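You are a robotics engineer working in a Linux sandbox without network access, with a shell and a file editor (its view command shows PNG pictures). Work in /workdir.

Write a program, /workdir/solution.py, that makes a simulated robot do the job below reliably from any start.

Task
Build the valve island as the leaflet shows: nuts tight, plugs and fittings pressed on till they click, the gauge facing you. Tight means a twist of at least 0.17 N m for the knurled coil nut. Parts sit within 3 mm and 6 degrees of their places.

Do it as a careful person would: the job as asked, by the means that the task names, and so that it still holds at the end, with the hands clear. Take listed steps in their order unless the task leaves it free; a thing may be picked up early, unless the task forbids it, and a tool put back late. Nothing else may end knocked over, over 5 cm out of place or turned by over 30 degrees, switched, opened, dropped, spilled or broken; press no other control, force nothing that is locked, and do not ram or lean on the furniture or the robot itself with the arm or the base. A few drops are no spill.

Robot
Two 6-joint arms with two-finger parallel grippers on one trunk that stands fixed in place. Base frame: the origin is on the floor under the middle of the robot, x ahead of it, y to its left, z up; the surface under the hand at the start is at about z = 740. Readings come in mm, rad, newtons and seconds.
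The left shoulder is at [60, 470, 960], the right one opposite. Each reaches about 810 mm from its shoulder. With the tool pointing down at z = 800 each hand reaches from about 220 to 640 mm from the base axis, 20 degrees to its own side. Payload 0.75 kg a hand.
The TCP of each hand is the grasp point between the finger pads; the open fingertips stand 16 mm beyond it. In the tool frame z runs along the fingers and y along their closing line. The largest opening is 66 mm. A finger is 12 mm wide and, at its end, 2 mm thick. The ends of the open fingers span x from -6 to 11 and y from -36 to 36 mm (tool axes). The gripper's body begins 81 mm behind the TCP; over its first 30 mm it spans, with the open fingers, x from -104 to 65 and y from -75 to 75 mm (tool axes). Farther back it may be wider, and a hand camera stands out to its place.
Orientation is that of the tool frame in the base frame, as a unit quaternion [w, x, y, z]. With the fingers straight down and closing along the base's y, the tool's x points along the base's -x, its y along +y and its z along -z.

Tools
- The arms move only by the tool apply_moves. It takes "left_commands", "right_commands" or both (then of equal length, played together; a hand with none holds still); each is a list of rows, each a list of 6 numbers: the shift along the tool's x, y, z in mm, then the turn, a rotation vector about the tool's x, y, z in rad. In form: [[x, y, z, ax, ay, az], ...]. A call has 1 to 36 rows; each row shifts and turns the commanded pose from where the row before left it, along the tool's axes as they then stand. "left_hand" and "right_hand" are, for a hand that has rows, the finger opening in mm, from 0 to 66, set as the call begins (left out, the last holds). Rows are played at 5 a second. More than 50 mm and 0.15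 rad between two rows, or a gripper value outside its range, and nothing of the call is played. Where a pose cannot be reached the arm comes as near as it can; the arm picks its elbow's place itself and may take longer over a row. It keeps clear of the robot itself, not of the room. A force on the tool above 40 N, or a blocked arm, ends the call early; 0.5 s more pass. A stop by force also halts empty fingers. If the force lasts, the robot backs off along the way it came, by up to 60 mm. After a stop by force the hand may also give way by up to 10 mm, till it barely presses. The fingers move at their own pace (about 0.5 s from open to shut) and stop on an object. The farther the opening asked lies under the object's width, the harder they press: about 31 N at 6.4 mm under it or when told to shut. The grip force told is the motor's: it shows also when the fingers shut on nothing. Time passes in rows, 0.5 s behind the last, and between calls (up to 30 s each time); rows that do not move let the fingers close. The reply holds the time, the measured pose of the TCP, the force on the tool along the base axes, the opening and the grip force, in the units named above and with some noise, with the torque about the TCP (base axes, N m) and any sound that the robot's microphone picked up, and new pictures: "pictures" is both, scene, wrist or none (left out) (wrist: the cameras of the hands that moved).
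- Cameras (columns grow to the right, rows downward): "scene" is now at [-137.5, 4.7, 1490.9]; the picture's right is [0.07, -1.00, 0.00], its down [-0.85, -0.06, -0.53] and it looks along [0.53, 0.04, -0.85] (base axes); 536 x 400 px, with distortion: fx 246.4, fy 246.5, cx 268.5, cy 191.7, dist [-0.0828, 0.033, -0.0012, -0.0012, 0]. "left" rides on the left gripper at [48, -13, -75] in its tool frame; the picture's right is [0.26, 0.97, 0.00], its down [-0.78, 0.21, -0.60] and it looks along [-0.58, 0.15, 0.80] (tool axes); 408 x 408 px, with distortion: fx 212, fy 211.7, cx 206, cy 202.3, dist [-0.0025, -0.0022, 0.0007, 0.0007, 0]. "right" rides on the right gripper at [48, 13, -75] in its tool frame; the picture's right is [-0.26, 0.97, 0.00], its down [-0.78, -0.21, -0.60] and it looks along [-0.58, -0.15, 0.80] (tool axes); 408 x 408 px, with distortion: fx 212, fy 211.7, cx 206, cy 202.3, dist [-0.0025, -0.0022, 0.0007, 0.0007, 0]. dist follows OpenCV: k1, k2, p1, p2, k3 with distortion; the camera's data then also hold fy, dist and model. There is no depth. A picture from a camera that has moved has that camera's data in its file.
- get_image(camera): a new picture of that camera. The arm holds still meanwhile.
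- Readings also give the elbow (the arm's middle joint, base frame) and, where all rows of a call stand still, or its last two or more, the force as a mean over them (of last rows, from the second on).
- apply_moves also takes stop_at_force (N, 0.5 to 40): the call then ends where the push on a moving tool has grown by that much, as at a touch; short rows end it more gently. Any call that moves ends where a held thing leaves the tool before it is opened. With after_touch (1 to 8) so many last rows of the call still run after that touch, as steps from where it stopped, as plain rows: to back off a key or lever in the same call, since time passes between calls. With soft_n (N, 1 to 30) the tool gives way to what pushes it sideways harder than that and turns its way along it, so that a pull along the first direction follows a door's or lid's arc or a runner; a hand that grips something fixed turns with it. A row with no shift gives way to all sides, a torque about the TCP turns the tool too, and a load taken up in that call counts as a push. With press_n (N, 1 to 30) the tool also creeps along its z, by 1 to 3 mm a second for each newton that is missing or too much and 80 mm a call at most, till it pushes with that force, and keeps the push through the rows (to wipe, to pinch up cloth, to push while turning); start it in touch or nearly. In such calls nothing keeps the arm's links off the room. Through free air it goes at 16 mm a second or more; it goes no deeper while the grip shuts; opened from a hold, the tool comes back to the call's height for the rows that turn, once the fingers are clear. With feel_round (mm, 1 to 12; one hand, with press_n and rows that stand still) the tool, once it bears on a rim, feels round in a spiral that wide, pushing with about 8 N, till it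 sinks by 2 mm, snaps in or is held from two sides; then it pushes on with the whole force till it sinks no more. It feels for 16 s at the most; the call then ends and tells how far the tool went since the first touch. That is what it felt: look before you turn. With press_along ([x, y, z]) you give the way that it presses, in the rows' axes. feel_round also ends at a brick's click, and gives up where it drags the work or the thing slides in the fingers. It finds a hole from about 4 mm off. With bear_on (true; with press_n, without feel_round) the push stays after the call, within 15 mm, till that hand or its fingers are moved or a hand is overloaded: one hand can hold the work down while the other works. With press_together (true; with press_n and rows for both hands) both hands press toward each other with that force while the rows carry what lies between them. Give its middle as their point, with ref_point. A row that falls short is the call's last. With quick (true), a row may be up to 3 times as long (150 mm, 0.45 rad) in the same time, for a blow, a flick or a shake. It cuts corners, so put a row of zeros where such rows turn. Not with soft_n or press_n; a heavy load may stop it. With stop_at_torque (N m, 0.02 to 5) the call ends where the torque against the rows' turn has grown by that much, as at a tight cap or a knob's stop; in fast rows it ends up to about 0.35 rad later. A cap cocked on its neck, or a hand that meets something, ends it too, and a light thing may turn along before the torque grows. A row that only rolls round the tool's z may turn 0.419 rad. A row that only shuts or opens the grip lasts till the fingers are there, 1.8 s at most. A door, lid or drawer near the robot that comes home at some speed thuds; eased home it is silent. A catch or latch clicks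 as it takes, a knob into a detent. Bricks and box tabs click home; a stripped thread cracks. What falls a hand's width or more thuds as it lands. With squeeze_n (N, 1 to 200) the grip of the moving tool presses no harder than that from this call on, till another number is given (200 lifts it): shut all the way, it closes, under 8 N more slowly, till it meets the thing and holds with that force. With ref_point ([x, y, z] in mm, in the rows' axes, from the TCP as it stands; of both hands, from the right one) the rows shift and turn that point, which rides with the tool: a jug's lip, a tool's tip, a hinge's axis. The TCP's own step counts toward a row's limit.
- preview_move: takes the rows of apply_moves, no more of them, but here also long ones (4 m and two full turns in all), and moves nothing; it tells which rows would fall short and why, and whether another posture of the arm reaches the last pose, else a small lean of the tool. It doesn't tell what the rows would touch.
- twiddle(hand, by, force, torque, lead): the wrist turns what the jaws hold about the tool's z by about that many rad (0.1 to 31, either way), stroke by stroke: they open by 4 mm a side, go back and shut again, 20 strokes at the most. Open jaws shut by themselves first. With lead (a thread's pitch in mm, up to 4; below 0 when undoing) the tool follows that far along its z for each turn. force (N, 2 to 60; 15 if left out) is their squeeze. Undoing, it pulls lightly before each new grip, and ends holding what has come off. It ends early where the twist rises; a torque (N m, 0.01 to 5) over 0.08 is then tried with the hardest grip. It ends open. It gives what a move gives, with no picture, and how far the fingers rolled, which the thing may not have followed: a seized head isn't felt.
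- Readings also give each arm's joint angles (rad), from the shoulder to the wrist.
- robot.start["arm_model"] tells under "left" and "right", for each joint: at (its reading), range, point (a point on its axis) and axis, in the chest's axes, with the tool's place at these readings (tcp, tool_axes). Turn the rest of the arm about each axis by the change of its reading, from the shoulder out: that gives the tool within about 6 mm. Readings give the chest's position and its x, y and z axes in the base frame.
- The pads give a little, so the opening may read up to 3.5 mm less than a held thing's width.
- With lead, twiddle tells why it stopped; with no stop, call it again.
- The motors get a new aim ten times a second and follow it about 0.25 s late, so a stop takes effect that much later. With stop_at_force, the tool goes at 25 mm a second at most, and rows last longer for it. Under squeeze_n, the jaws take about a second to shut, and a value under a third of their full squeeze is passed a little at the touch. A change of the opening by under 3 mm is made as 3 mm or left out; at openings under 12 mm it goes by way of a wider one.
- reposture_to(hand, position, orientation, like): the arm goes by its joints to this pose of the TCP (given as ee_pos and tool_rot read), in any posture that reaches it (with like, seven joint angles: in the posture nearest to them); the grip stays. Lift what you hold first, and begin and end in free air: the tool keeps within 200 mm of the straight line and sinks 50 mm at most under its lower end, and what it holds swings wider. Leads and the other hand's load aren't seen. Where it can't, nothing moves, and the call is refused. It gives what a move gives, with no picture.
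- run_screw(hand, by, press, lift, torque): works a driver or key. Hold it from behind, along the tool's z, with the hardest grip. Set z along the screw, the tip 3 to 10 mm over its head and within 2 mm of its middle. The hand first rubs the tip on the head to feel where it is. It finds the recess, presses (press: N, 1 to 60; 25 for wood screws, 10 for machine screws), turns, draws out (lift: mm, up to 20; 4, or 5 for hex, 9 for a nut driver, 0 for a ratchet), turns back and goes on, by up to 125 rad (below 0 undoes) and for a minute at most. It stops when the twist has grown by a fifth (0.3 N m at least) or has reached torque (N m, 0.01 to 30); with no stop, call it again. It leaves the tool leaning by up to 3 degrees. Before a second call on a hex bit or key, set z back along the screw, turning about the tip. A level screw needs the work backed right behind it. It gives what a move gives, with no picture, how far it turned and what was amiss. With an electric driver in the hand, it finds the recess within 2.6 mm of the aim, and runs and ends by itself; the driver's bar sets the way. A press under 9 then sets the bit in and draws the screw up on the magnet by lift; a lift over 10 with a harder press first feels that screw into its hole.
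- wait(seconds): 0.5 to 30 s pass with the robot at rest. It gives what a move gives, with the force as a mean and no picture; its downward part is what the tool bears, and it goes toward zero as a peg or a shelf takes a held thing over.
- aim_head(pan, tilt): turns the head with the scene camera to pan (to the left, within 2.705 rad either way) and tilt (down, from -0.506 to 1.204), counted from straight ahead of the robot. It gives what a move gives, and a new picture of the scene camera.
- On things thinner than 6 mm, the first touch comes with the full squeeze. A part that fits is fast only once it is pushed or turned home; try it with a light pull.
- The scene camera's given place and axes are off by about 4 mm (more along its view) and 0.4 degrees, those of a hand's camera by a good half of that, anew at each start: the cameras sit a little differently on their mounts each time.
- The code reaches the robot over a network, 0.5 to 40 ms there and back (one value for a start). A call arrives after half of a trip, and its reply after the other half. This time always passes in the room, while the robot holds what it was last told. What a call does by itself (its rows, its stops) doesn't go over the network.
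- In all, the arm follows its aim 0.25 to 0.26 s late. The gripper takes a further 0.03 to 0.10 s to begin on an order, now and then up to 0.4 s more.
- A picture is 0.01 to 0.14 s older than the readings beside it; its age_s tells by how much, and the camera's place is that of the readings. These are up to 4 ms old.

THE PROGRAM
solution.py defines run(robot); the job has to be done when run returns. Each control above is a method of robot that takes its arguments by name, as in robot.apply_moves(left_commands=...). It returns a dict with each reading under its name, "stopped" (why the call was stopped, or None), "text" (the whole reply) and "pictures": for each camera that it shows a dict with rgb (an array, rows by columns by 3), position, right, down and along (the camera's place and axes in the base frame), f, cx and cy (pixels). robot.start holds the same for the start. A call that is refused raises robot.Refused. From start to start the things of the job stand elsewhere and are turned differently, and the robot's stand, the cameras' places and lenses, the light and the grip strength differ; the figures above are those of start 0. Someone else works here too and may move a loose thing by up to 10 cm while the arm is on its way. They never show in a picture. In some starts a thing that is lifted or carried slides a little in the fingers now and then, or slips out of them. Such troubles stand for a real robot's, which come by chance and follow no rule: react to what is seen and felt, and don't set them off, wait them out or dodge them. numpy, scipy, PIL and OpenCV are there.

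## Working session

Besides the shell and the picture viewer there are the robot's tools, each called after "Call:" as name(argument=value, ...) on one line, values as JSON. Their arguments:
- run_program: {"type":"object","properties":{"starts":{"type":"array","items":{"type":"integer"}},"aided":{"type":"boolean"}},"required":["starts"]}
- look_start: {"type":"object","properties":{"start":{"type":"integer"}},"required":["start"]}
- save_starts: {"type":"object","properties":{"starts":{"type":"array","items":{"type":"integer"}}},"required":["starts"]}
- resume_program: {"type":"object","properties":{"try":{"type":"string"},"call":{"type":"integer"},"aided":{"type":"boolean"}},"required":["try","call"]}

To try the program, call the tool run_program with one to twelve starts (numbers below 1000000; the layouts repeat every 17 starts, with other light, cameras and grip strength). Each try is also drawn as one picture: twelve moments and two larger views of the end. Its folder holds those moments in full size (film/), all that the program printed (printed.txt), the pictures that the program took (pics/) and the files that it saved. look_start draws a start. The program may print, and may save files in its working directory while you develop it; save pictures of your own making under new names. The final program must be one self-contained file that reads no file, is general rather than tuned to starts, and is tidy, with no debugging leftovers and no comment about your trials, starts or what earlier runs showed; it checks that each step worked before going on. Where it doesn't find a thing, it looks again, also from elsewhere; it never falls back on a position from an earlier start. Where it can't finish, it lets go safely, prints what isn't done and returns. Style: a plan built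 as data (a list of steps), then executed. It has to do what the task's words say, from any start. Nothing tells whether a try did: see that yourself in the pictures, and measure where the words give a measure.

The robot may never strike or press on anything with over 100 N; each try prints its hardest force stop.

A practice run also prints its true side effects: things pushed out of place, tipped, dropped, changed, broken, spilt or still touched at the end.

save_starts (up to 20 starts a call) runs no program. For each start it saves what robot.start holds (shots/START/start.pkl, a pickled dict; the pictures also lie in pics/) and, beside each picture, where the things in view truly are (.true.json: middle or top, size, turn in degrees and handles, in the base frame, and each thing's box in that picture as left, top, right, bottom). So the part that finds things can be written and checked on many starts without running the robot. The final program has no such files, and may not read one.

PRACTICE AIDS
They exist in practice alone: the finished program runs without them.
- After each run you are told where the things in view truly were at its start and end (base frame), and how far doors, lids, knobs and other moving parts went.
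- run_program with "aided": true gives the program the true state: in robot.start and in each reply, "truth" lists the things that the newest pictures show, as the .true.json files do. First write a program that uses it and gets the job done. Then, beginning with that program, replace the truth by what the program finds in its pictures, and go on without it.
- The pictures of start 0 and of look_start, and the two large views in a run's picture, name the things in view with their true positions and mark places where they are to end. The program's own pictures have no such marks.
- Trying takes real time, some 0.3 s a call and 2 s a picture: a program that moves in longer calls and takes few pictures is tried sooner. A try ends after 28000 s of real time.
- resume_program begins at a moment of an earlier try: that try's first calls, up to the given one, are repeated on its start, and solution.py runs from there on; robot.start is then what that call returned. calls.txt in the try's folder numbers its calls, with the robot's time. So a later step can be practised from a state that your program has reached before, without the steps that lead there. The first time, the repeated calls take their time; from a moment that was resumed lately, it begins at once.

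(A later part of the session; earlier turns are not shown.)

Call:
run_program(starts=[0,3])

```text
start 0: the program ran to its end; ended at 348 s after 205 calls; force stops 0; side effects: none; picture: runs/022_start0/film.png
truly, at the start (base frame, mm): blue valve middle [379.0, 102.0, 753.0], turned -88.0 degrees; solenoid coil middle [624.0, 258.0, 755.0], turned -58.0 degrees; green valve middle [394.0, 237.0, 753.0], turned -106.0 degrees; solenoid coil middle [471.0, 71.0, 755.0], turned -78.0 degrees; red valve middle [377.0, 147.0, 753.0], turned -90.0 degrees; solenoid coil middle [585.0, 139.0, 755.0], turned -113.0 degrees; knurled coil nut middle [397.0, -220.0, 748.0], turned 121.0 degrees; coil plug middle [464.0, -199.0, 754.0], turned -125.0 degrees; knurled coil nut middle [477.0, -314.0, 748.0], turned 72.0 degrees; coil plug middle [527.0, -311.0, 754.0], turned -113.0 degrees; knurled coil nut middle [445.0, -249.0, 748.0], turned 88.0 degrees; coil plug middle [499.0, -247.0, 754.0], turned -75.0 degrees; bronze silencer middle [605.0, -250.0, 770.0], turned -68.0 degrees; bronze silencer middle [631.0, -315.0, 770.0], turned -68.0 degrees; stem elbow middle [660.0, -235.0, 765.0], turned -68.0 degrees; pressure gauge middle [683.0, -294.0, 778.0], turned -68.0 degrees
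truly, at the end (base frame, mm): blue valve middle [577.0, 3.0, 781.0], turned -90.0 degrees; solenoid coil middle [576.0, 2.0, 809.0], turned -90.0 degrees; green valve middle [577.0, -53.0, 781.0], turned -89.0 degrees; solenoid coil middle [471.0, 71.0, 755.0], turned -78.0 degrees; red valve middle [577.0, -108.0, 781.0], turned -90.0 degrees; solenoid coil middle [585.0, 139.0, 755.0], turned -113.0 degrees; knurled coil nut middle [397.0, -220.0, 748.0], turned 121.0 degrees; coil plug middle [464.0, -199.0, 754.0], turned -125.0 degrees; knurled coil nut middle [477.0, -314.0, 748.0], turned 72.0 degrees; coil plug middle [527.0, -311.0, 754.0], turned -113.0 degrees; knurled coil nut middle [445.0, -249.0, 748.0], turned 88.0 degrees; coil plug middle [499.0, -247.0, 754.0], turned -75.0 degrees; bronze silencer middle [605.0, -250.0, 770.0], turned -68.0 degrees; bronze silencer middle [631.0, -315.0, 770.0], turned -68.0 degrees; stem elbow middle [660.0, -235.0, 765.0], turned -68.0 degrees; pressure gauge middle [683.0, -294.0, 778.0], turned -68.0 degrees
Stopped: dev stop.
Not done: fit green coil, fit red coil, fit blue nut, tighten blue nut, fit green nut, tighten green nut, fit red nut, tighten red nut, fit blue plug, fit green plug, fit red plug, fit rear left silencer, fit front left silencer, fit front right elbow, fit rear right gauge.

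start 3: the program ran to its end; ended at 396 s after 228 calls; force stops 0; side effects: none; picture: runs/022_start3/film.png
truly, at the start (base frame, mm): blue valve middle [383.0, 26.0, 753.0], turned -115.0 degrees; solenoid coil middle [689.0, 267.0, 755.0], turned -82.0 degrees; green valve middle [468.0, 277.0, 753.0], turned -51.0 degrees; solenoid coil middle [456.0, 115.0, 755.0], turned -74.0 degrees; red valve middle [406.0, 195.0, 753.0], turned -94.0 degrees; solenoid coil middle [547.0, 165.0, 755.0], turned -100.0 degrees; knurled coil nut middle [484.0, -156.0, 748.0], turned 126.0 degrees; coil plug middle [503.0, -238.0, 754.0], turned -84.0 degrees; knurled coil nut middle [404.0, -191.0, 748.0], turned 69.0 degrees; coil plug middle [568.0, -267.0, 754.0], turned -103.0 degrees; knurled coil nut middle [470.0, -318.0, 748.0], turned 117.0 degrees; coil plug middle [563.0, -358.0, 754.0], turned -55.0 degrees; bronze silencer middle [650.0, -256.0, 770.0], turned -102.0 degrees; bronze silencer middle [636.0, -324.0, 770.0], turned -102.0 degrees; stem elbow middle [704.0, -274.0, 765.0], turned -102.0 degrees; pressure gauge middle [690.0, -336.0, 778.0], turned -102.0 degrees
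truly, at the end (base frame, mm): blue valve middle [577.0, 2.0, 781.0], turned -90.0 degrees; solenoid coil middle [689.0, 267.0, 755.0], turned -82.0 degrees; green valve middle [577.0, -52.0, 781.0], turned -90.0 degrees; solenoid coil middle [575.0, 2.0, 809.0], turned -90.0 degrees; red valve middle [577.0, -107.0, 781.0], turned -90.0 degrees; solenoid coil middle [547.0, 165.0, 755.0], turned -100.0 degrees; knurled coil nut middle [484.0, -156.0, 748.0], turned 126.0 degrees; coil plug middle [503.0, -238.0, 754.0], turned -84.0 degrees; knurled coil nut middle [404.0, -191.0, 748.0], turned 69.0 degrees; coil plug middle [568.0, -267.0, 754.0], turned -103.0 degrees; knurled coil nut middle [470.0, -318.0, 748.0], turned 117.0 degrees; coil plug middle [563.0, -358.0, 754.0], turned -55.0 degrees; bronze silencer middle [650.0, -256.0, 770.0], turned -102.0 degrees; bronze silencer middle [636.0, -324.0, 770.0], turned -102.0 degrees; stem elbow middle [704.0, -274.0, 765.0], turned -102.0 degrees; pressure gauge middle [690.0, -336.0, 778.0], turned -102.0 degrees
Stopped: dev stop.
Not done: fit green coil, fit red coil, fit blue nut, tighten blue nut, fit green nut, tighten green nut, fit red nut, tighten red nut, fit blue plug, fit green plug, fit red plug, fit rear left silencer, fit front left silencer, fit front right elbow, fit rear right gauge.
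```

```bash
cd /workdir && cut -c1-190 runs/022_start3/out.txt | sed 's/np.float64//g; s/array//g' | awk '!/match (elbow|gauge)/' | head -190
```

```text
[7 p1 t11 c2] manifold 0.891044776119403 597 [576.98 -42.48 767.6 ] 0.5771282861909737
[10 p2 t16 c2]   register True 0.86 1144 [  0.36 -12.66  -0.56   2.82  -1.81  -4.  ]
[13 p3 t19 c2]   register False 0.8 1141 [ 0.94  1.14 -0.21  0.01  0.02  0.04]
[16 p4 t28 c3]   register False 0.88 1056 [ 0.17  0.32 -1.09 -0.13 -0.02 -0.21]
[19 p5 t32 c3]   register False 0.93 326 [ 0.91  0.41  0.53 -0.04  0.11 -0.07]
[22 p6 t35 c3]   register False 0.88 876 [-1.09  0.93 -0.24  0.22 -0.24  0.22]
[27 p7 t43 c4]   register True 0.89 1159 [-0.59 -6.27  1.02  0.28 -1.31  0.02]
[30 p8 t46 c4]   register False 0.86 1211 [-0.54 -0.12 -0.26  0.1  -0.17 -0.05]
[33 p9 t54 c4]   register False 0.89 982 [ 0.1   0.2  -0.28 -0.    0.05 -0.11]
[36 p10 t57 c4]   register False 0.89 126 [-1.15  0.34 -0.53  0.11 -0.49  0.13]
[39 p11 t61 c5]   register False 0.91 882 [-2.67  0.73  0.58 -0.39 -0.1  -0.31]
[39 p11 t61 c5]   match block 0.93 (([ 672.12, -284.82,  740.87]), -12, 0)
[39 p11 t61 c5]   match blue valve 0.57 (([395.3 ,  29.69, 739.91]), -25, 0)
[39 p11 t61 c6]   match coil 0.23 (([ 724.02, -320.59,  739.86]), -171, 0)
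[39 p11 t61 c6]   match coil 0.11 (([ 671.02, -406.31,  739.73]), 3, 0)
[39 p11 t61 c6]   match nut 0.96 (([ 485.29, -146.35,  739.86]), 0, 0)
[39 p11 t61 c6]   match nut 0.99 (([ 405.37, -182.92,  739.85]), 0, 0)
[39 p11 t61 c6]   match nut 0.68 (([ 472.16, -309.54,  740.15]), 0, 0)
[39 p11 t61 c7]   match plug 0.84 (([ 509.44, -228.14,  739.74]), 7, 0)
[39 p11 t61 c7]   match plug 0.74 (([ 574.35, -257.75,  740.01]), -13, 0)
[39 p11 t61 c7]   match plug 0.91 (([ 569.31, -345.07,  739.95]), 35, 0)
[39 p11 t61 c7]   match silencer 0.97 (([ 638.02, -313.41,  747.64]), -12, 0)
[39 p11 t61 c7]   match silencer 0.98 (([ 651.87, -244.83,  747.83]), -12, 1)
[39 p11 t61 c8]   match coil 0.14 (([ 572.07, -255.14,  739.91]), -15, 0)
[39 p11 t61 c8]   match coil 0.05 (([ 446.61, -404.18,  740.01]), 14, 0)
[39 p11 t61 c8]   match nut 0.88 (([ 472.58, -309.01,  739.92]), 0, 0)
[39 p11 t61 c8]   match plug 0.93 (([ 574.95, -258.06,  739.95]), -14, 0)
[39 p11 t61 c9]   match blue valve 0.77 (([394.93,  28.54, 739.8 ]), -25, 0)
[39 p11 t61 c9]   match coil 0.99 (([468.96, 128.28, 739.98]), 17, 0)
[39 p11 t61 c9]   match coil 0.94 (([560.29, 171.84, 739.36]), -10, 0)
[39 p11 t61 c10]   match coil 0.14 (([ 541.69, -118.2 ,  740.37]), -23, 0)
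[39 p11 t61 c10]   match coil 0.3 (([398.18,  39.17, 740.  ]), -15, 0)
[39 p11 t61 c10]   match green valve 0.97 (([475.94, 294.38, 739.41]), 40, 0)
[39 p11 t61 c10]   match red valve 1.0 (([417.72, 202.66, 739.28]), -3, 1)
[39 p11 t61 c11]   match coil 0.97 (([701.38, 280.76, 739.29]), 9, 0)
[39 p11 t61 c11] survey: missing []
[39 p11 t61 c11] ===== fit blue valve
[39 p11 t61 c11] STEP fit blue valve 1
[39 p11 t61 c11] take blue valve left 9.5 [394.93  28.54 739.8 ] [-15.   0.  19.] True
[45 p12 t81 c11]   match blue valve 0.64 (([396.08,  29.09, 738.86]), -25, 0)
[47 p12 t84 c11]   miss [-0.94 -0.68 -1.04] 36.8
[48 p12 t85 c11]   shut 27.2 32.5
[52 p13 t91 c11]   hold 0.77 164 [-1.34  0.29  0.78 -0.76 -0.3  -0.26]
[52 p13 t91 c11]   register False 0.89 221 [-1.56  0.13  0.53 -0.04 -1.01  0.33]
[54 p14 t92 c12]   hold 0.78 166 [-0.01  0.04 -0.03 -0.06 -0.06 -0.05]
[54 p14 t92 c12]   register False 0.91 313 [-0.3   0.13  0.03 -0.18 -0.25  0.12]
[55 p14 t93 c12]    low [ 0.42  0.98 67.16] [-0.35 -0.2 ] 0 0 [ 1.5 -1.7  2.1] 27.2 []
[56 p14 t95 c12]    low [ 0.26  0.69 61.62] [-0.52 -0.59] 0 0 [-9.4 12.5  1.1] 27.2 []
[57 p14 t98 c12]    low [ 0.25  1.14 56.88] [-0.52 -0.59] 0 0 [ 10.4 -16.3  -6.2] 27.2 []
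[58 p14 t100 c12]    low [ 1.82 -0.25 56.76] [-0.52 -0.59] 1 0 [-2.7  5.3  5. ] 27.2 []
[59 p14 t103 c12]    low [ 0.83  0.98 47.85] [-0.52 -0.59] 0 1 [-5.3  9.8 -0.4] 27.2 []
[60 p14 t105 c12]    low [ 0.53  0.83 45.67] [-0.52 -0.59] 0 0 [ 14.3 -17.8  -7.4] 27.2 []
[61 p14 t108 c12]    low [ 0.65  0.98 42.02] [-0.52 -0.59] 0 0 [-5.9 11.4  1.3] 27.2 []
[62 p14 t110 c12]    low [ 0.55  0.83 37.83] [-0.52 -0.59] 0 0 [-7.1 12.1  2.5] 27.2 []
[63 p14 t113 c12]    low [ 0.65  0.94 35.83] [-0.52 -0.59] 0 0 [ 1.7 -2.9 -0.7] 27.2 []
[64 p14 t116 c12]    low [ 1.57  0.76 29.31] [-0.52 -0.59] 0 0 [  8.8 -11.6  -4.3] 27.2 []
[65 p14 t118 c12]    low [ 0.71  0.84 22.87] [-0.52 -0.59] 0 0 [-7.3 11.4  2.5] 27.2 []
[66 p14 t120 c12]    low [ 0.81  0.99 21.75] [-0.52 -0.59] 0 0 [ 5.2 -5.7 -4.8] 27.2 []
[67 p14 t123 c12]    low [ 1.03  1.13 12.91] [-0.52 -0.59] 0 0 [  7.  -10.1  -2.8] 27.2 []
[68 p14 t126 c12]    low [0.72 0.86 7.71] [-0.52 -0.59] 0 0 [-0.3  3.6  1.6] 27.2 []
[69 p14 t128 c12]    low [0.97 1.   5.08] [-0.52 -0.59] 0 0 [ 2.4 -2.3 -4.3] 27.2 []
[70 p14 t131 c12]    low [1.48 0.27 0.28] [-0.52 -0.59] 0 0 [  8.1 -12.8  -2.6] 27.2 []
[71 p15 t131 c12]   hold 0.71 137 [ 0.12 -0.24  0.03  0.14  0.25  0.41]
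[71 p15 t131 c12]   register False 0.74 391 [-0.03  0.41  0.3   0.15  0.33 -0.36]
[74 p15 t135 c12] lost blue valve
[75 p16 t135 c12]   register False 0.81 381 [ 0.06 -0.2  -0.25 -0.22 -0.44  0.2 ]
[75 p16 t135 c13]   inspect blue valve 0.79 143 [ 0.99 -0.37 -0.22  0.08 -0.13 -0.37]
[75 p16 t135 c13] ===== fit green valve
[75 p16 t135 c13] STEP fit green valve 1
[75 p16 t135 c14] take green valve left 11.2 [475.94 294.38 739.41] [-5.  0. 17.] False
[79 p17 t147 c14]   match green valve 0.76 (([476.52, 294.12, 740.15]), 40, 0)
[81 p17 t150 c14]   miss [-0.39  1.58 -0.49] 36.8
[82 p17 t151 c14]   shut 27.2 32.9
[83 p17 t152 c14] put down green valve [392.95  42.21 740.  ] 11.0
[86 p18 t158 c14]   hold 0.91 184 [-0.1   0.07  0.07  0.3  -0.11 -0.62]
[88 p18 t160 c14]   landed [ 1.35  0.44 -0.95 -0.12 -0.33  0.13]
[91 p18 t164 c14] take green valve right 1.8 [391.9   43.17 740.  ] [-5.  0. 17.] True
[96 p19 t173 c15]   match green valve 0.97 (([391.35,  44.21, 739.02]), 120, 0)
[98 p19 t176 c15]   miss [-1.18 -0.06  0.43] 36.8
[99 p19 t177 c15]   shut 27.2 33.3
[103 p20 t186 c15]   hold 0.75 193 [-0.18 -0.34  0.04 -0.14  0.25  0.37]
[103 p20 t186 c15]   register False 0.88 366 [ 0.47  0.19  0.09 -0.17 -0.16 -0.13]
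[105 p21 t188 c15]   hold 0.75 191 [ 0.16  0.07 -0.23 -0.26  0.16  0.24]
[105 p21 t188 c15]   register False 0.83 427 [-0.15  0.06 -0.63 -0.11  0.17  0.01]
[106 p21 t189 c15]    low [-0.55  0.2  68.13] [0.64 0.2 ] 0 0 [-8.  -9.2  1.7] 27.2 []
[107 p21 t191 c15]    low [ 0.62 -0.63 60.7 ] [0.86 0.12] 0 0 [-9.  -8.4 -0.5] 27.2 []
[108 p21 t194 c15]    low [ 0.08 -0.94 57.38] [0.86 0.12] 0 0 [ -9.4 -11.6   1.5] 27.2 []
[109 p21 t196 c15]    low [ 0.29 -0.38 52.56] [0.86 0.12] 0 0 [12.9 12.8 -3.5] 27.2 []
[110 p21 t199 c15]    low [ 0.86 -0.03 48.26] [0.86 0.12] 0 0 [ 1.   2.2 -0.6] 27.2 []
[111 p21 t202 c15]    low [ 0.47 -0.69 42.04] [0.86 0.12] 0 0 [-7.  -7.9  1.8] 27.2 []
[112 p21 t204 c15]    low [ 0.37 -0.49 35.06] [0.86 0.12] 0 0 [13.7 12.1 -5.8] 27.2 []
[113 p21 t207 c15]    low [ 0.55 -0.69 28.14] [0.86 0.12] 0 0 [-0.2 -0.1 -0.4] 27.2 []
[114 p21 t209 c15]    low [ 0.44 -0.59 28.6 ] [0.86 0.12] 1 0 [-7.4 -7.8  1.8] 27.2 []
[115 p21 t212 c15]    low [ 0.47 -0.36 21.99] [0.86 0.12] 0 1 [10.9 11.1 -5. ] 27.2 []
[116 p21 t214 c15]    low [ 0.29 -0.65 18.42] [0.86 0.12] 0 0 [ 4.2  3.  -6.6] 27.2 []
[117 p21 t217 c15]    low [ 0.29 -0.75 14.93] [0.86 0.12] 0 0 [-8.5 -9.6  0.8] 27.2 []
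[118 p21 t219 c15]    low [ 0.33 -0.17  9.22] [0.86 0.12] 0 0 [ 9.3  8.5 -4.2] 27.2 []
[119 p21 t222 c15]    low [ 0.65 -0.17  5.36] [0.86 0.12] 0 0 [ 9.5 10.6 -4.5] 27.2 []
[120 p21 t224 c15]    low [ 1.31 -0.42  0.4 ] [0.86 0.12] 0 0 [-8.8 -9.6  3.7] 27.2 []
[121 p22 t224 c15]   hold 0.83 167 [ 0.   -0.04  0.08  0.21  0.05 -0.  ]
[121 p22 t224 c15]   register False 0.69 340 [ 0.96 -0.93  0.39 -0.03  0.14 -0.44]
[124 p22 t229 c15] lost green valve
[125 p23 t229 c16]   register False 0.82 527 [-0.61  0.89 -0.03 -0.2  -0.46  0.22]
[125 p23 t229 c16]   inspect green valve 0.98 156 [ 0.91 -0.32 -0.68 -0.06 -0.04 -0.23]
[125 p23 t229 c16] ===== fit red valve
[125 p23 t229 c16] STEP fit red valve 1
[125 p23 t229 c17] take red valve left 10.7 [417.72 202.66 739.28] [-5.  0. 17.] False
[130 p24 t239 c17]   match red valve 1.0 (([418.45, 202.13, 739.8 ]), -3, 1)
[132 p24 t241 c17]   miss [-1.08  0.57 -0.58] 36.8
[133 p24 t242 c17]   shut 27.2 33.0
[134 p24 t243 c17] put down red valve [384.1  50.  740. ] 10.4
[136 p24 t246 c17]   >> apply_moves stopped in row 5 (left hand): the held thing left the tool; the commanded pose is now the measured one ['stopped in row 5 (left hand): the held thing left
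[136 p24 t246 c17] TROUBLE the left arm was stopped: stopped in row 5 (left hand): the held thing left the tool; the commanded pose is now the measured one
[136 p24 t246 c17] lost red valve
[138 p24 t249 c17] STEP fit red valve 2
[144 p26 t255 c18]   register False 0.88 218 [-1.45  1.87  1.75 -0.11 -0.1  -0.38]
[144 p26 t255 c19]   match red valve 0.99 (([426.96, 190.07, 739.59]), 10, 0)
[144 p26 t255 c20] take red valve left 10.5 [426.96 190.07 739.59] [-5.  0. 17.] False
[147 p27 t261 c21]   match red valve 0.97 (([428.21, 190.79, 739.23]), 10, 1)
[149 p27 t264 c21]   miss [-2.01  1.25 -0.11] 36.8
[150 p27 t265 c21]   shut 27.3 33.0
[151 p27 t266 c21] put down red valve [384.1  50.  740. ] 10.4
[154 p28 t269 c21]   hold 0.92 142 [ 0.12  0.09 -0.22  0.7   0.69 -0.45]
[156 p28 t271 c21]   landed [-1.37  0.72 -1.46  0.38  0.23  0.12]
[159 p28 t275 c21] take red valve right 1.2 [382.73  50.72 740.  ] [-5.  0. 17.] True
[164 p29 t284 c21]   match red valve 0.98 (([381.75,  49.3 , 738.29]), 0, 0)
[166 p29 t287 c21]   miss [-1.15 -0.73 -0.35] 36.8
[167 p29 t288 c21]   shut 27.2 33.0
[171 p30 t293 c21]   hold 0.87 218 [-0.58 -0.29  0.61  0.34 -0.57  0.16]
[171 p30 t293 c21]   register False 0.88 348 [-0.31 -0.07 -0.46 -0.04 -0.26 -0.06]
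[173 p31 t294 c21]   hold 0.87 222 [-0.01  0.01 -0.02  0.07 -0.03 -0.02]
[173 p31 t294 c21]   register False 0.84 400 [-0.38  0.18 -0.18  0.06 -0.25 -0.  ]
[174 p31 t295 c21]    low [-0.67 -0.64 68.7 ] [0.15 0.49] 0 0 [1.9 0.2 2.1] 27.2 []
[175 p31 t298 c21]    low [-0.08 -0.82 62.7 ] [0.42 0.74] 0 0 [-9.8 -8.1 -2.3] 27.2 []
[176 p31 t300 c21]    low [ 0.19 -0.85 58.74] [0.42 0.74] 0 0 [-8.5 -8.4 -0.2] 27.2 []
[177 p31 t303 c21]    low [ 0.52  0.68 56.82] [0.42 0.74] 0 0 [12.4  9.5 -1.5] 27.2 []
[178 p31 t305 c21]    low [ 1.85  0.66 56.5 ] [0.42 0.74] 1 0 [-4.2 -1.1  8.2] 27.2 []
[179 p31 t308 c21]    low [ 1.68  0.59 56.56] [0.42 0.74] 2 1 [-10.4  -9.    4.5] 27.2 []
[180 p31 t310 c21]    low [ 0.25 -0.68 50.6 ] [0.42 0.74] 0 2 [13.8 10.7 -3. ] 27.2 []
[181 p31 t313 c21]    low [ 0.23 -0.57 44.54] [0.42 0.74] 0 0 [-0.2 -0.7 -2.2] 27.2 []
[182 p31 t315 c22]    low [ 0.34 -0.62 45.48] [0.42 0.74] 1 0 [-8.9 -8.4 -0.9] 27.2 []
[183 p31 t318 c22]    low [ 0.36 -0.59 38.73] [0.42 0.74] 0 1 [13.4 11.2 -3.7] 27.2 []
[184 p31 t320 c22]    low [ 0.67  0.27 34.39] [0.42 0.74] 0 0 [11.2 10.4 -3.9] 27.2 []
[185 p31 t323 c22]    low [ 0.59 -0.91 31.38] [0.42 0.74] 0 0 [-9.7 -8.2  1.5] 27.2 []
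[186 p31 t326 c22]    low [ 1.16  0.21 28.54] [0.42 0.74] 0 0 [10.7  8.4 -3.7] 27.2 []
[187 p31 t328 c22]    low [ 0.4  -0.57 20.36] [0.42 0.74] 0 0 [12.6 11.2 -5.1] 27.2 []
[188 p31 t331 c22]    low [ 0.39 -0.47 15.89] [0.42 0.74] 0 0 [-8.9 -6.4  1.2] 27.2 []
[189 p31 t333 c22]    low [ 0.34 -0.09  9.45] [0.42 0.74] 0 0 [11.8  9.4 -5. ] 27.2 []
[190 p31 t336 c22]    low [ 0.37 -0.45  5.8 ] [0.42 0.74] 0 0 [12.4  9.5 -5.5] 27.2 []
[191 p31 t338 c22]    low [ 0.36 -0.78  2.98] [0.42 0.74] 0 0 [-9.3 -7.6  1.9] 27.2 []
[192 p31 t341 c22]    low [ 1.41 -0.12  0.4 ] [0.42 0.74] 0 0 [4.1 4.8 5.6] 27.2 []
[193 p32 t341 c22]   hold 0.85 172 [ 0.11 -0.03  0.03 -0.14 -0.16  0.15]
[193 p32 t341 c22]   register False 0.64 224 [ 0.27 -0.52  0.29  0.02  0.45 -0.38]
[196 p32 t344 c22] lost red valve
[197 p33 t344 c22]   register False 0.83 466 [-0.18  0.12  0.15 -0.21 -0.33  0.17]
[197 p33 t344 c22]   inspect red valve 0.9 171 [ 0.68  0.54 -0.34  0.74  0.08  0.35]
[197 p33 t344 c22] ===== fit blue coil
[197 p33 t344 c22] STEP fit blue coil 1
[197 p33 t344 c22] take coil left 5.4 [468.96 128.28 739.98] [-6.  0. 23.] True
[202 p34 t354 c22]   match coil 0.89 (([470.69, 128.39, 739.55]), 17, 0)
[204 p34 t356 c23]   miss [ 0.95  1.1  -0.62] 36.6
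[205 p34 t357 c23]   shut 27.0 32.7
[209 p35 t363 c23]   hold 0.81 158 [-0.28  0.04 -0.08  0.41  0.53 -0.23]
[209 p35 t363 c23]   register False 0.88 155 [-1.11 -0.3   0.28  0.07 -0.74  0.08]
[211 p36 t364 c23]   hold 0.81 135 [ 0.28  0.17  0.42 -0.54  0.72  0.06]
[211 p36 t364 c23]   register False 0.84 218 [-1.26 -0.04 -0.18 -0.03 -0.92  0.49]
[212 p36 t365 c23]    low [-0.74  0.58 40.57] [ 0.43 -0.19] 0 0 [ 5.6 -5.7 -0.5] 27.0 []
[213 p36 t367 c23]    low [-0.43  0.33 35.71] [ 0.72 -0.42] 0 0 [-9.8 14.   1.7] 27.0 []
[214 p36 t370 c23]    low [ 0.82 -0.37 31.89] [ 0.72 -0.42] 0 0 [  9.7 -14.9  -5.5] 27.0 []
[215 p36 t372 c23]    low [-0.23  0.22 25.95] [ 0.72 -0.42] 0 0 [-4.5  6.1  1.5] 27.0 []
[216 p36 t375 c23]    low [-0.    0.86 22.15] [ 0.72 -0.42] 0 0 [-10.   13.1   2.3] 27.0 []
[217 p36 t378 c23]    low [ 0.77  0.05 19.62] [ 0.72 -0.42] 0 0 [  8.5 -13.6  -3.2] 27.0 []
[218 p36 t380 c23]    low [ 0.71  0.44 13.9 ] [ 0.72 -0.42] 0 0 [-10.1  13.6   1.8] 27.0 []
[219 p36 t383 c23]    low [0.37 0.1  6.26] [ 0.72 -0.42] 0 0 [-10.   15.2   3.5] 27.0 []
[220 p36 t385 c23]    low [0.2  1.03 3.68] [ 0.72 -0.42] 0 0 [ 0.8  0.8 -1.1] 27.0 []
[221 p36 t388 c23]    low [0.69 0.54 0.33] [ 0.72 -0.42] 0 0 [ 10.3 -15.2  -5.3] 27.0 []
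[222 p37 t388 c23]   hold 0.82 155 [-0.06 -0.22 -0.66  0.02 -1.06  0.29]
[222 p37 t388 c23]   register False 0.73 352 [ 1.19  0.15 -0.04  0.16  0.44 -0.09]
[225 p37 t391 c23] lost coil
[226 p38 t391 c23]   register False 0.83 192 [-1.77 -0.01  0.87 -0.31 -0.67  0.4 ]
[226 p38 t391 c23]   inspect blue coil 0.93 137 [ 0.28 -0.09 -0.36  0.2  -0.1   0.07]
[226 p38 t391 c23] ===== fit green coil
[228 p38 t396 c23] END
```

```bash
cd /workdir && ls && ls runs | tail -5 && wc -l src/*.py && cat dev/build.py && cat dev/dbg.py
```

```text
dev
pics
runs
shots
solution.py
src
start0
tmp
021_start6
021_start7
021_start8
022_start0
022_start3
  216 src/a_geom.py
  122 src/b_parts.py
  247 src/c_view.py
  236 src/d_arm.py
  188 src/e_bench.py
  248 src/f_plan.py
  497 src/g_skills.py
   35 src/h_run.py
 1789 total
import sys,glob,re
# build.py [final | NAME=value ...]: concatenates src/*.py (and the dev harness) into solution.py
s=''.join(open(f).read() for f in sorted(glob.glob('/workdir/src/[a-z]_*.py')))
if sys.argv[1:]==['final']:
    s=re.sub(r'^ *note\(.*\n','',s,flags=re.M)
else:
    s+='\n\n'+open('/workdir/dev/dbg.py').read()
    for a in sys.argv[1:]:
        if '=' in a: k,v=a.split('=');s+=f'{k}={v!r}\n'
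        else: s+=open(a).read()
compile(s,'solution.py','exec')
open('/workdir/solution.py','w').write(s)
# ---- development harness
import pickle,time,os,traceback
np.set_printoptions(precision=2,suppress=True,linewidth=220)
DEG=np.array([1,1,1,57.3,57.3,57.3])
OUT=open('out.txt','w');CALLS=[0,0,0.0];VIEWS=[];LOG=[]
def note(*a):
    print(f'[{CALLS[0]} p{CALLS[1]} t{CALLS[2]:.0f} c{time.process_time():.0f}]',*[float(x) if isinstance(x,np.floating) else x for x in a],file=OUT,flush=True)
_call=Link.call
def _logged(self,tool,**k):
    r=_call(self,tool,**k);CALLS[0]+=1;CALLS[2]=r.get('t',CALLS[2])
    if r.get('pictures'): CALLS[1]+=1
    extra=[l for l in r.get('text','').splitlines() if not l.startswith(('left','right','chest','head','t:','stops so','picture'))]
    if (extra and tool=='apply_moves') or r.get('stopped'): note('  >>',tool,r.get('stopped'),extra)
    LOG.append((tool,k,{a:b for a,b in r.items() if a!='pictures'}));return r
Link.call=_logged
_view=Arm.view
def _viewed(self,picture=None):
    v=_view(self,picture)
    w=WORKER[0]
    if picture is None and w.bench:
        VIEWS.append(dict(n=CALLS[1],call=CALLS[0],arm=self.name,pic={k:x for k,x in dict(rgb=v.rgb.astype('u1'),f=v.focal[0],fy=v.focal[1],cx=v.centre[0],cy=v.centre[1],dist=v.dist).items()},
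            pose=v.pose,tool=self.pose,opening=self.opening,M=w.bench.pose,things=[(t.kind,t.pose) for t in w.bench.things if t is not w.load],
            fitted={k:p for k,(p,_) in w.bench.fitted.items()},load=w.load and (w.load.kind,w.held)))
    return v
Arm.view=_viewed
WORKER=[None]
_init=Worker.__init__
def _made(self,robot): WORKER[0]=self;_init(self,robot)
Worker.__init__=_made
def _state(w):
    b=w.bench
    return dict(calls=list(CALLS),arms=[{k:v for k,v in a.__dict__.items() if k!='link'} for a in w.arms],arm=w.arm and w.arm.name,M=b.pose,bare=np.packbits(b.bare>0),
        things=[(t.kind,t.pose) for t in b.things],missing=list(b.missing),fitted={k:p for k,(p,_) in b.fitted.items()})
_carry=Worker.carry_out
def _carried(self,step):
    pickle.dump(_state(self),open(f'state_{step.action}_{step.name.replace(" ","_")}.pkl','wb'));note('=====',step.action,step.name)
    if STOP_AT and step.name==STOP_AT: raise Trouble('dev stop')
    return _carry(self,step)
Worker.carry_out=_carried
RESUME,STOP_AT=None,None
_run=run
def _resumed(robot):
    st=pickle.load(open(RESUME,'rb'));CALLS[:]=st['calls']
    w=Worker.__new__(Worker);WORKER[0]=w;w.link=Link(robot);w.arms=[]
    for d in st['arms']:
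        a=Arm.__new__(Arm);a.__dict__.update(d);a.link=w.link;w.arms.append(a)
    w.arm=next((a for a in w.arms if a.name==st['arm']),None);w.load=w.held=w.width=w.route=None
    b=w.bench=Bench(st['M'],st['missing']);b.bare=np.unpackbits(st['bare']).reshape(b.bare.shape).copy();b.things=[Thing(*t) for t in st['things']]
    plan=leaflet();kinds={s.name:s.kind for s in plan}
    for k,p in st['fitted'].items(): b.build_in(k,kinds[k],p)
    first=[f'state_{s.action}_{s.name.replace(" ","_")}.pkl' for s in plan].index(os.path.basename(RESUME))
    try:
        for s in plan[first:]: w.carry_out(s)
    except Trouble as e: print('Stopped',e)
    w.retire()
def run(robot):
    try: (_resumed if RESUME else _run)(robot)
    except Exception: note(traceback.format_exc());print('CRASH')
    finally:
        note('END');pickle.dump(VIEWS,open('views.pkl','wb'));pickle.dump(LOG,open('log.pkl','wb'))
```

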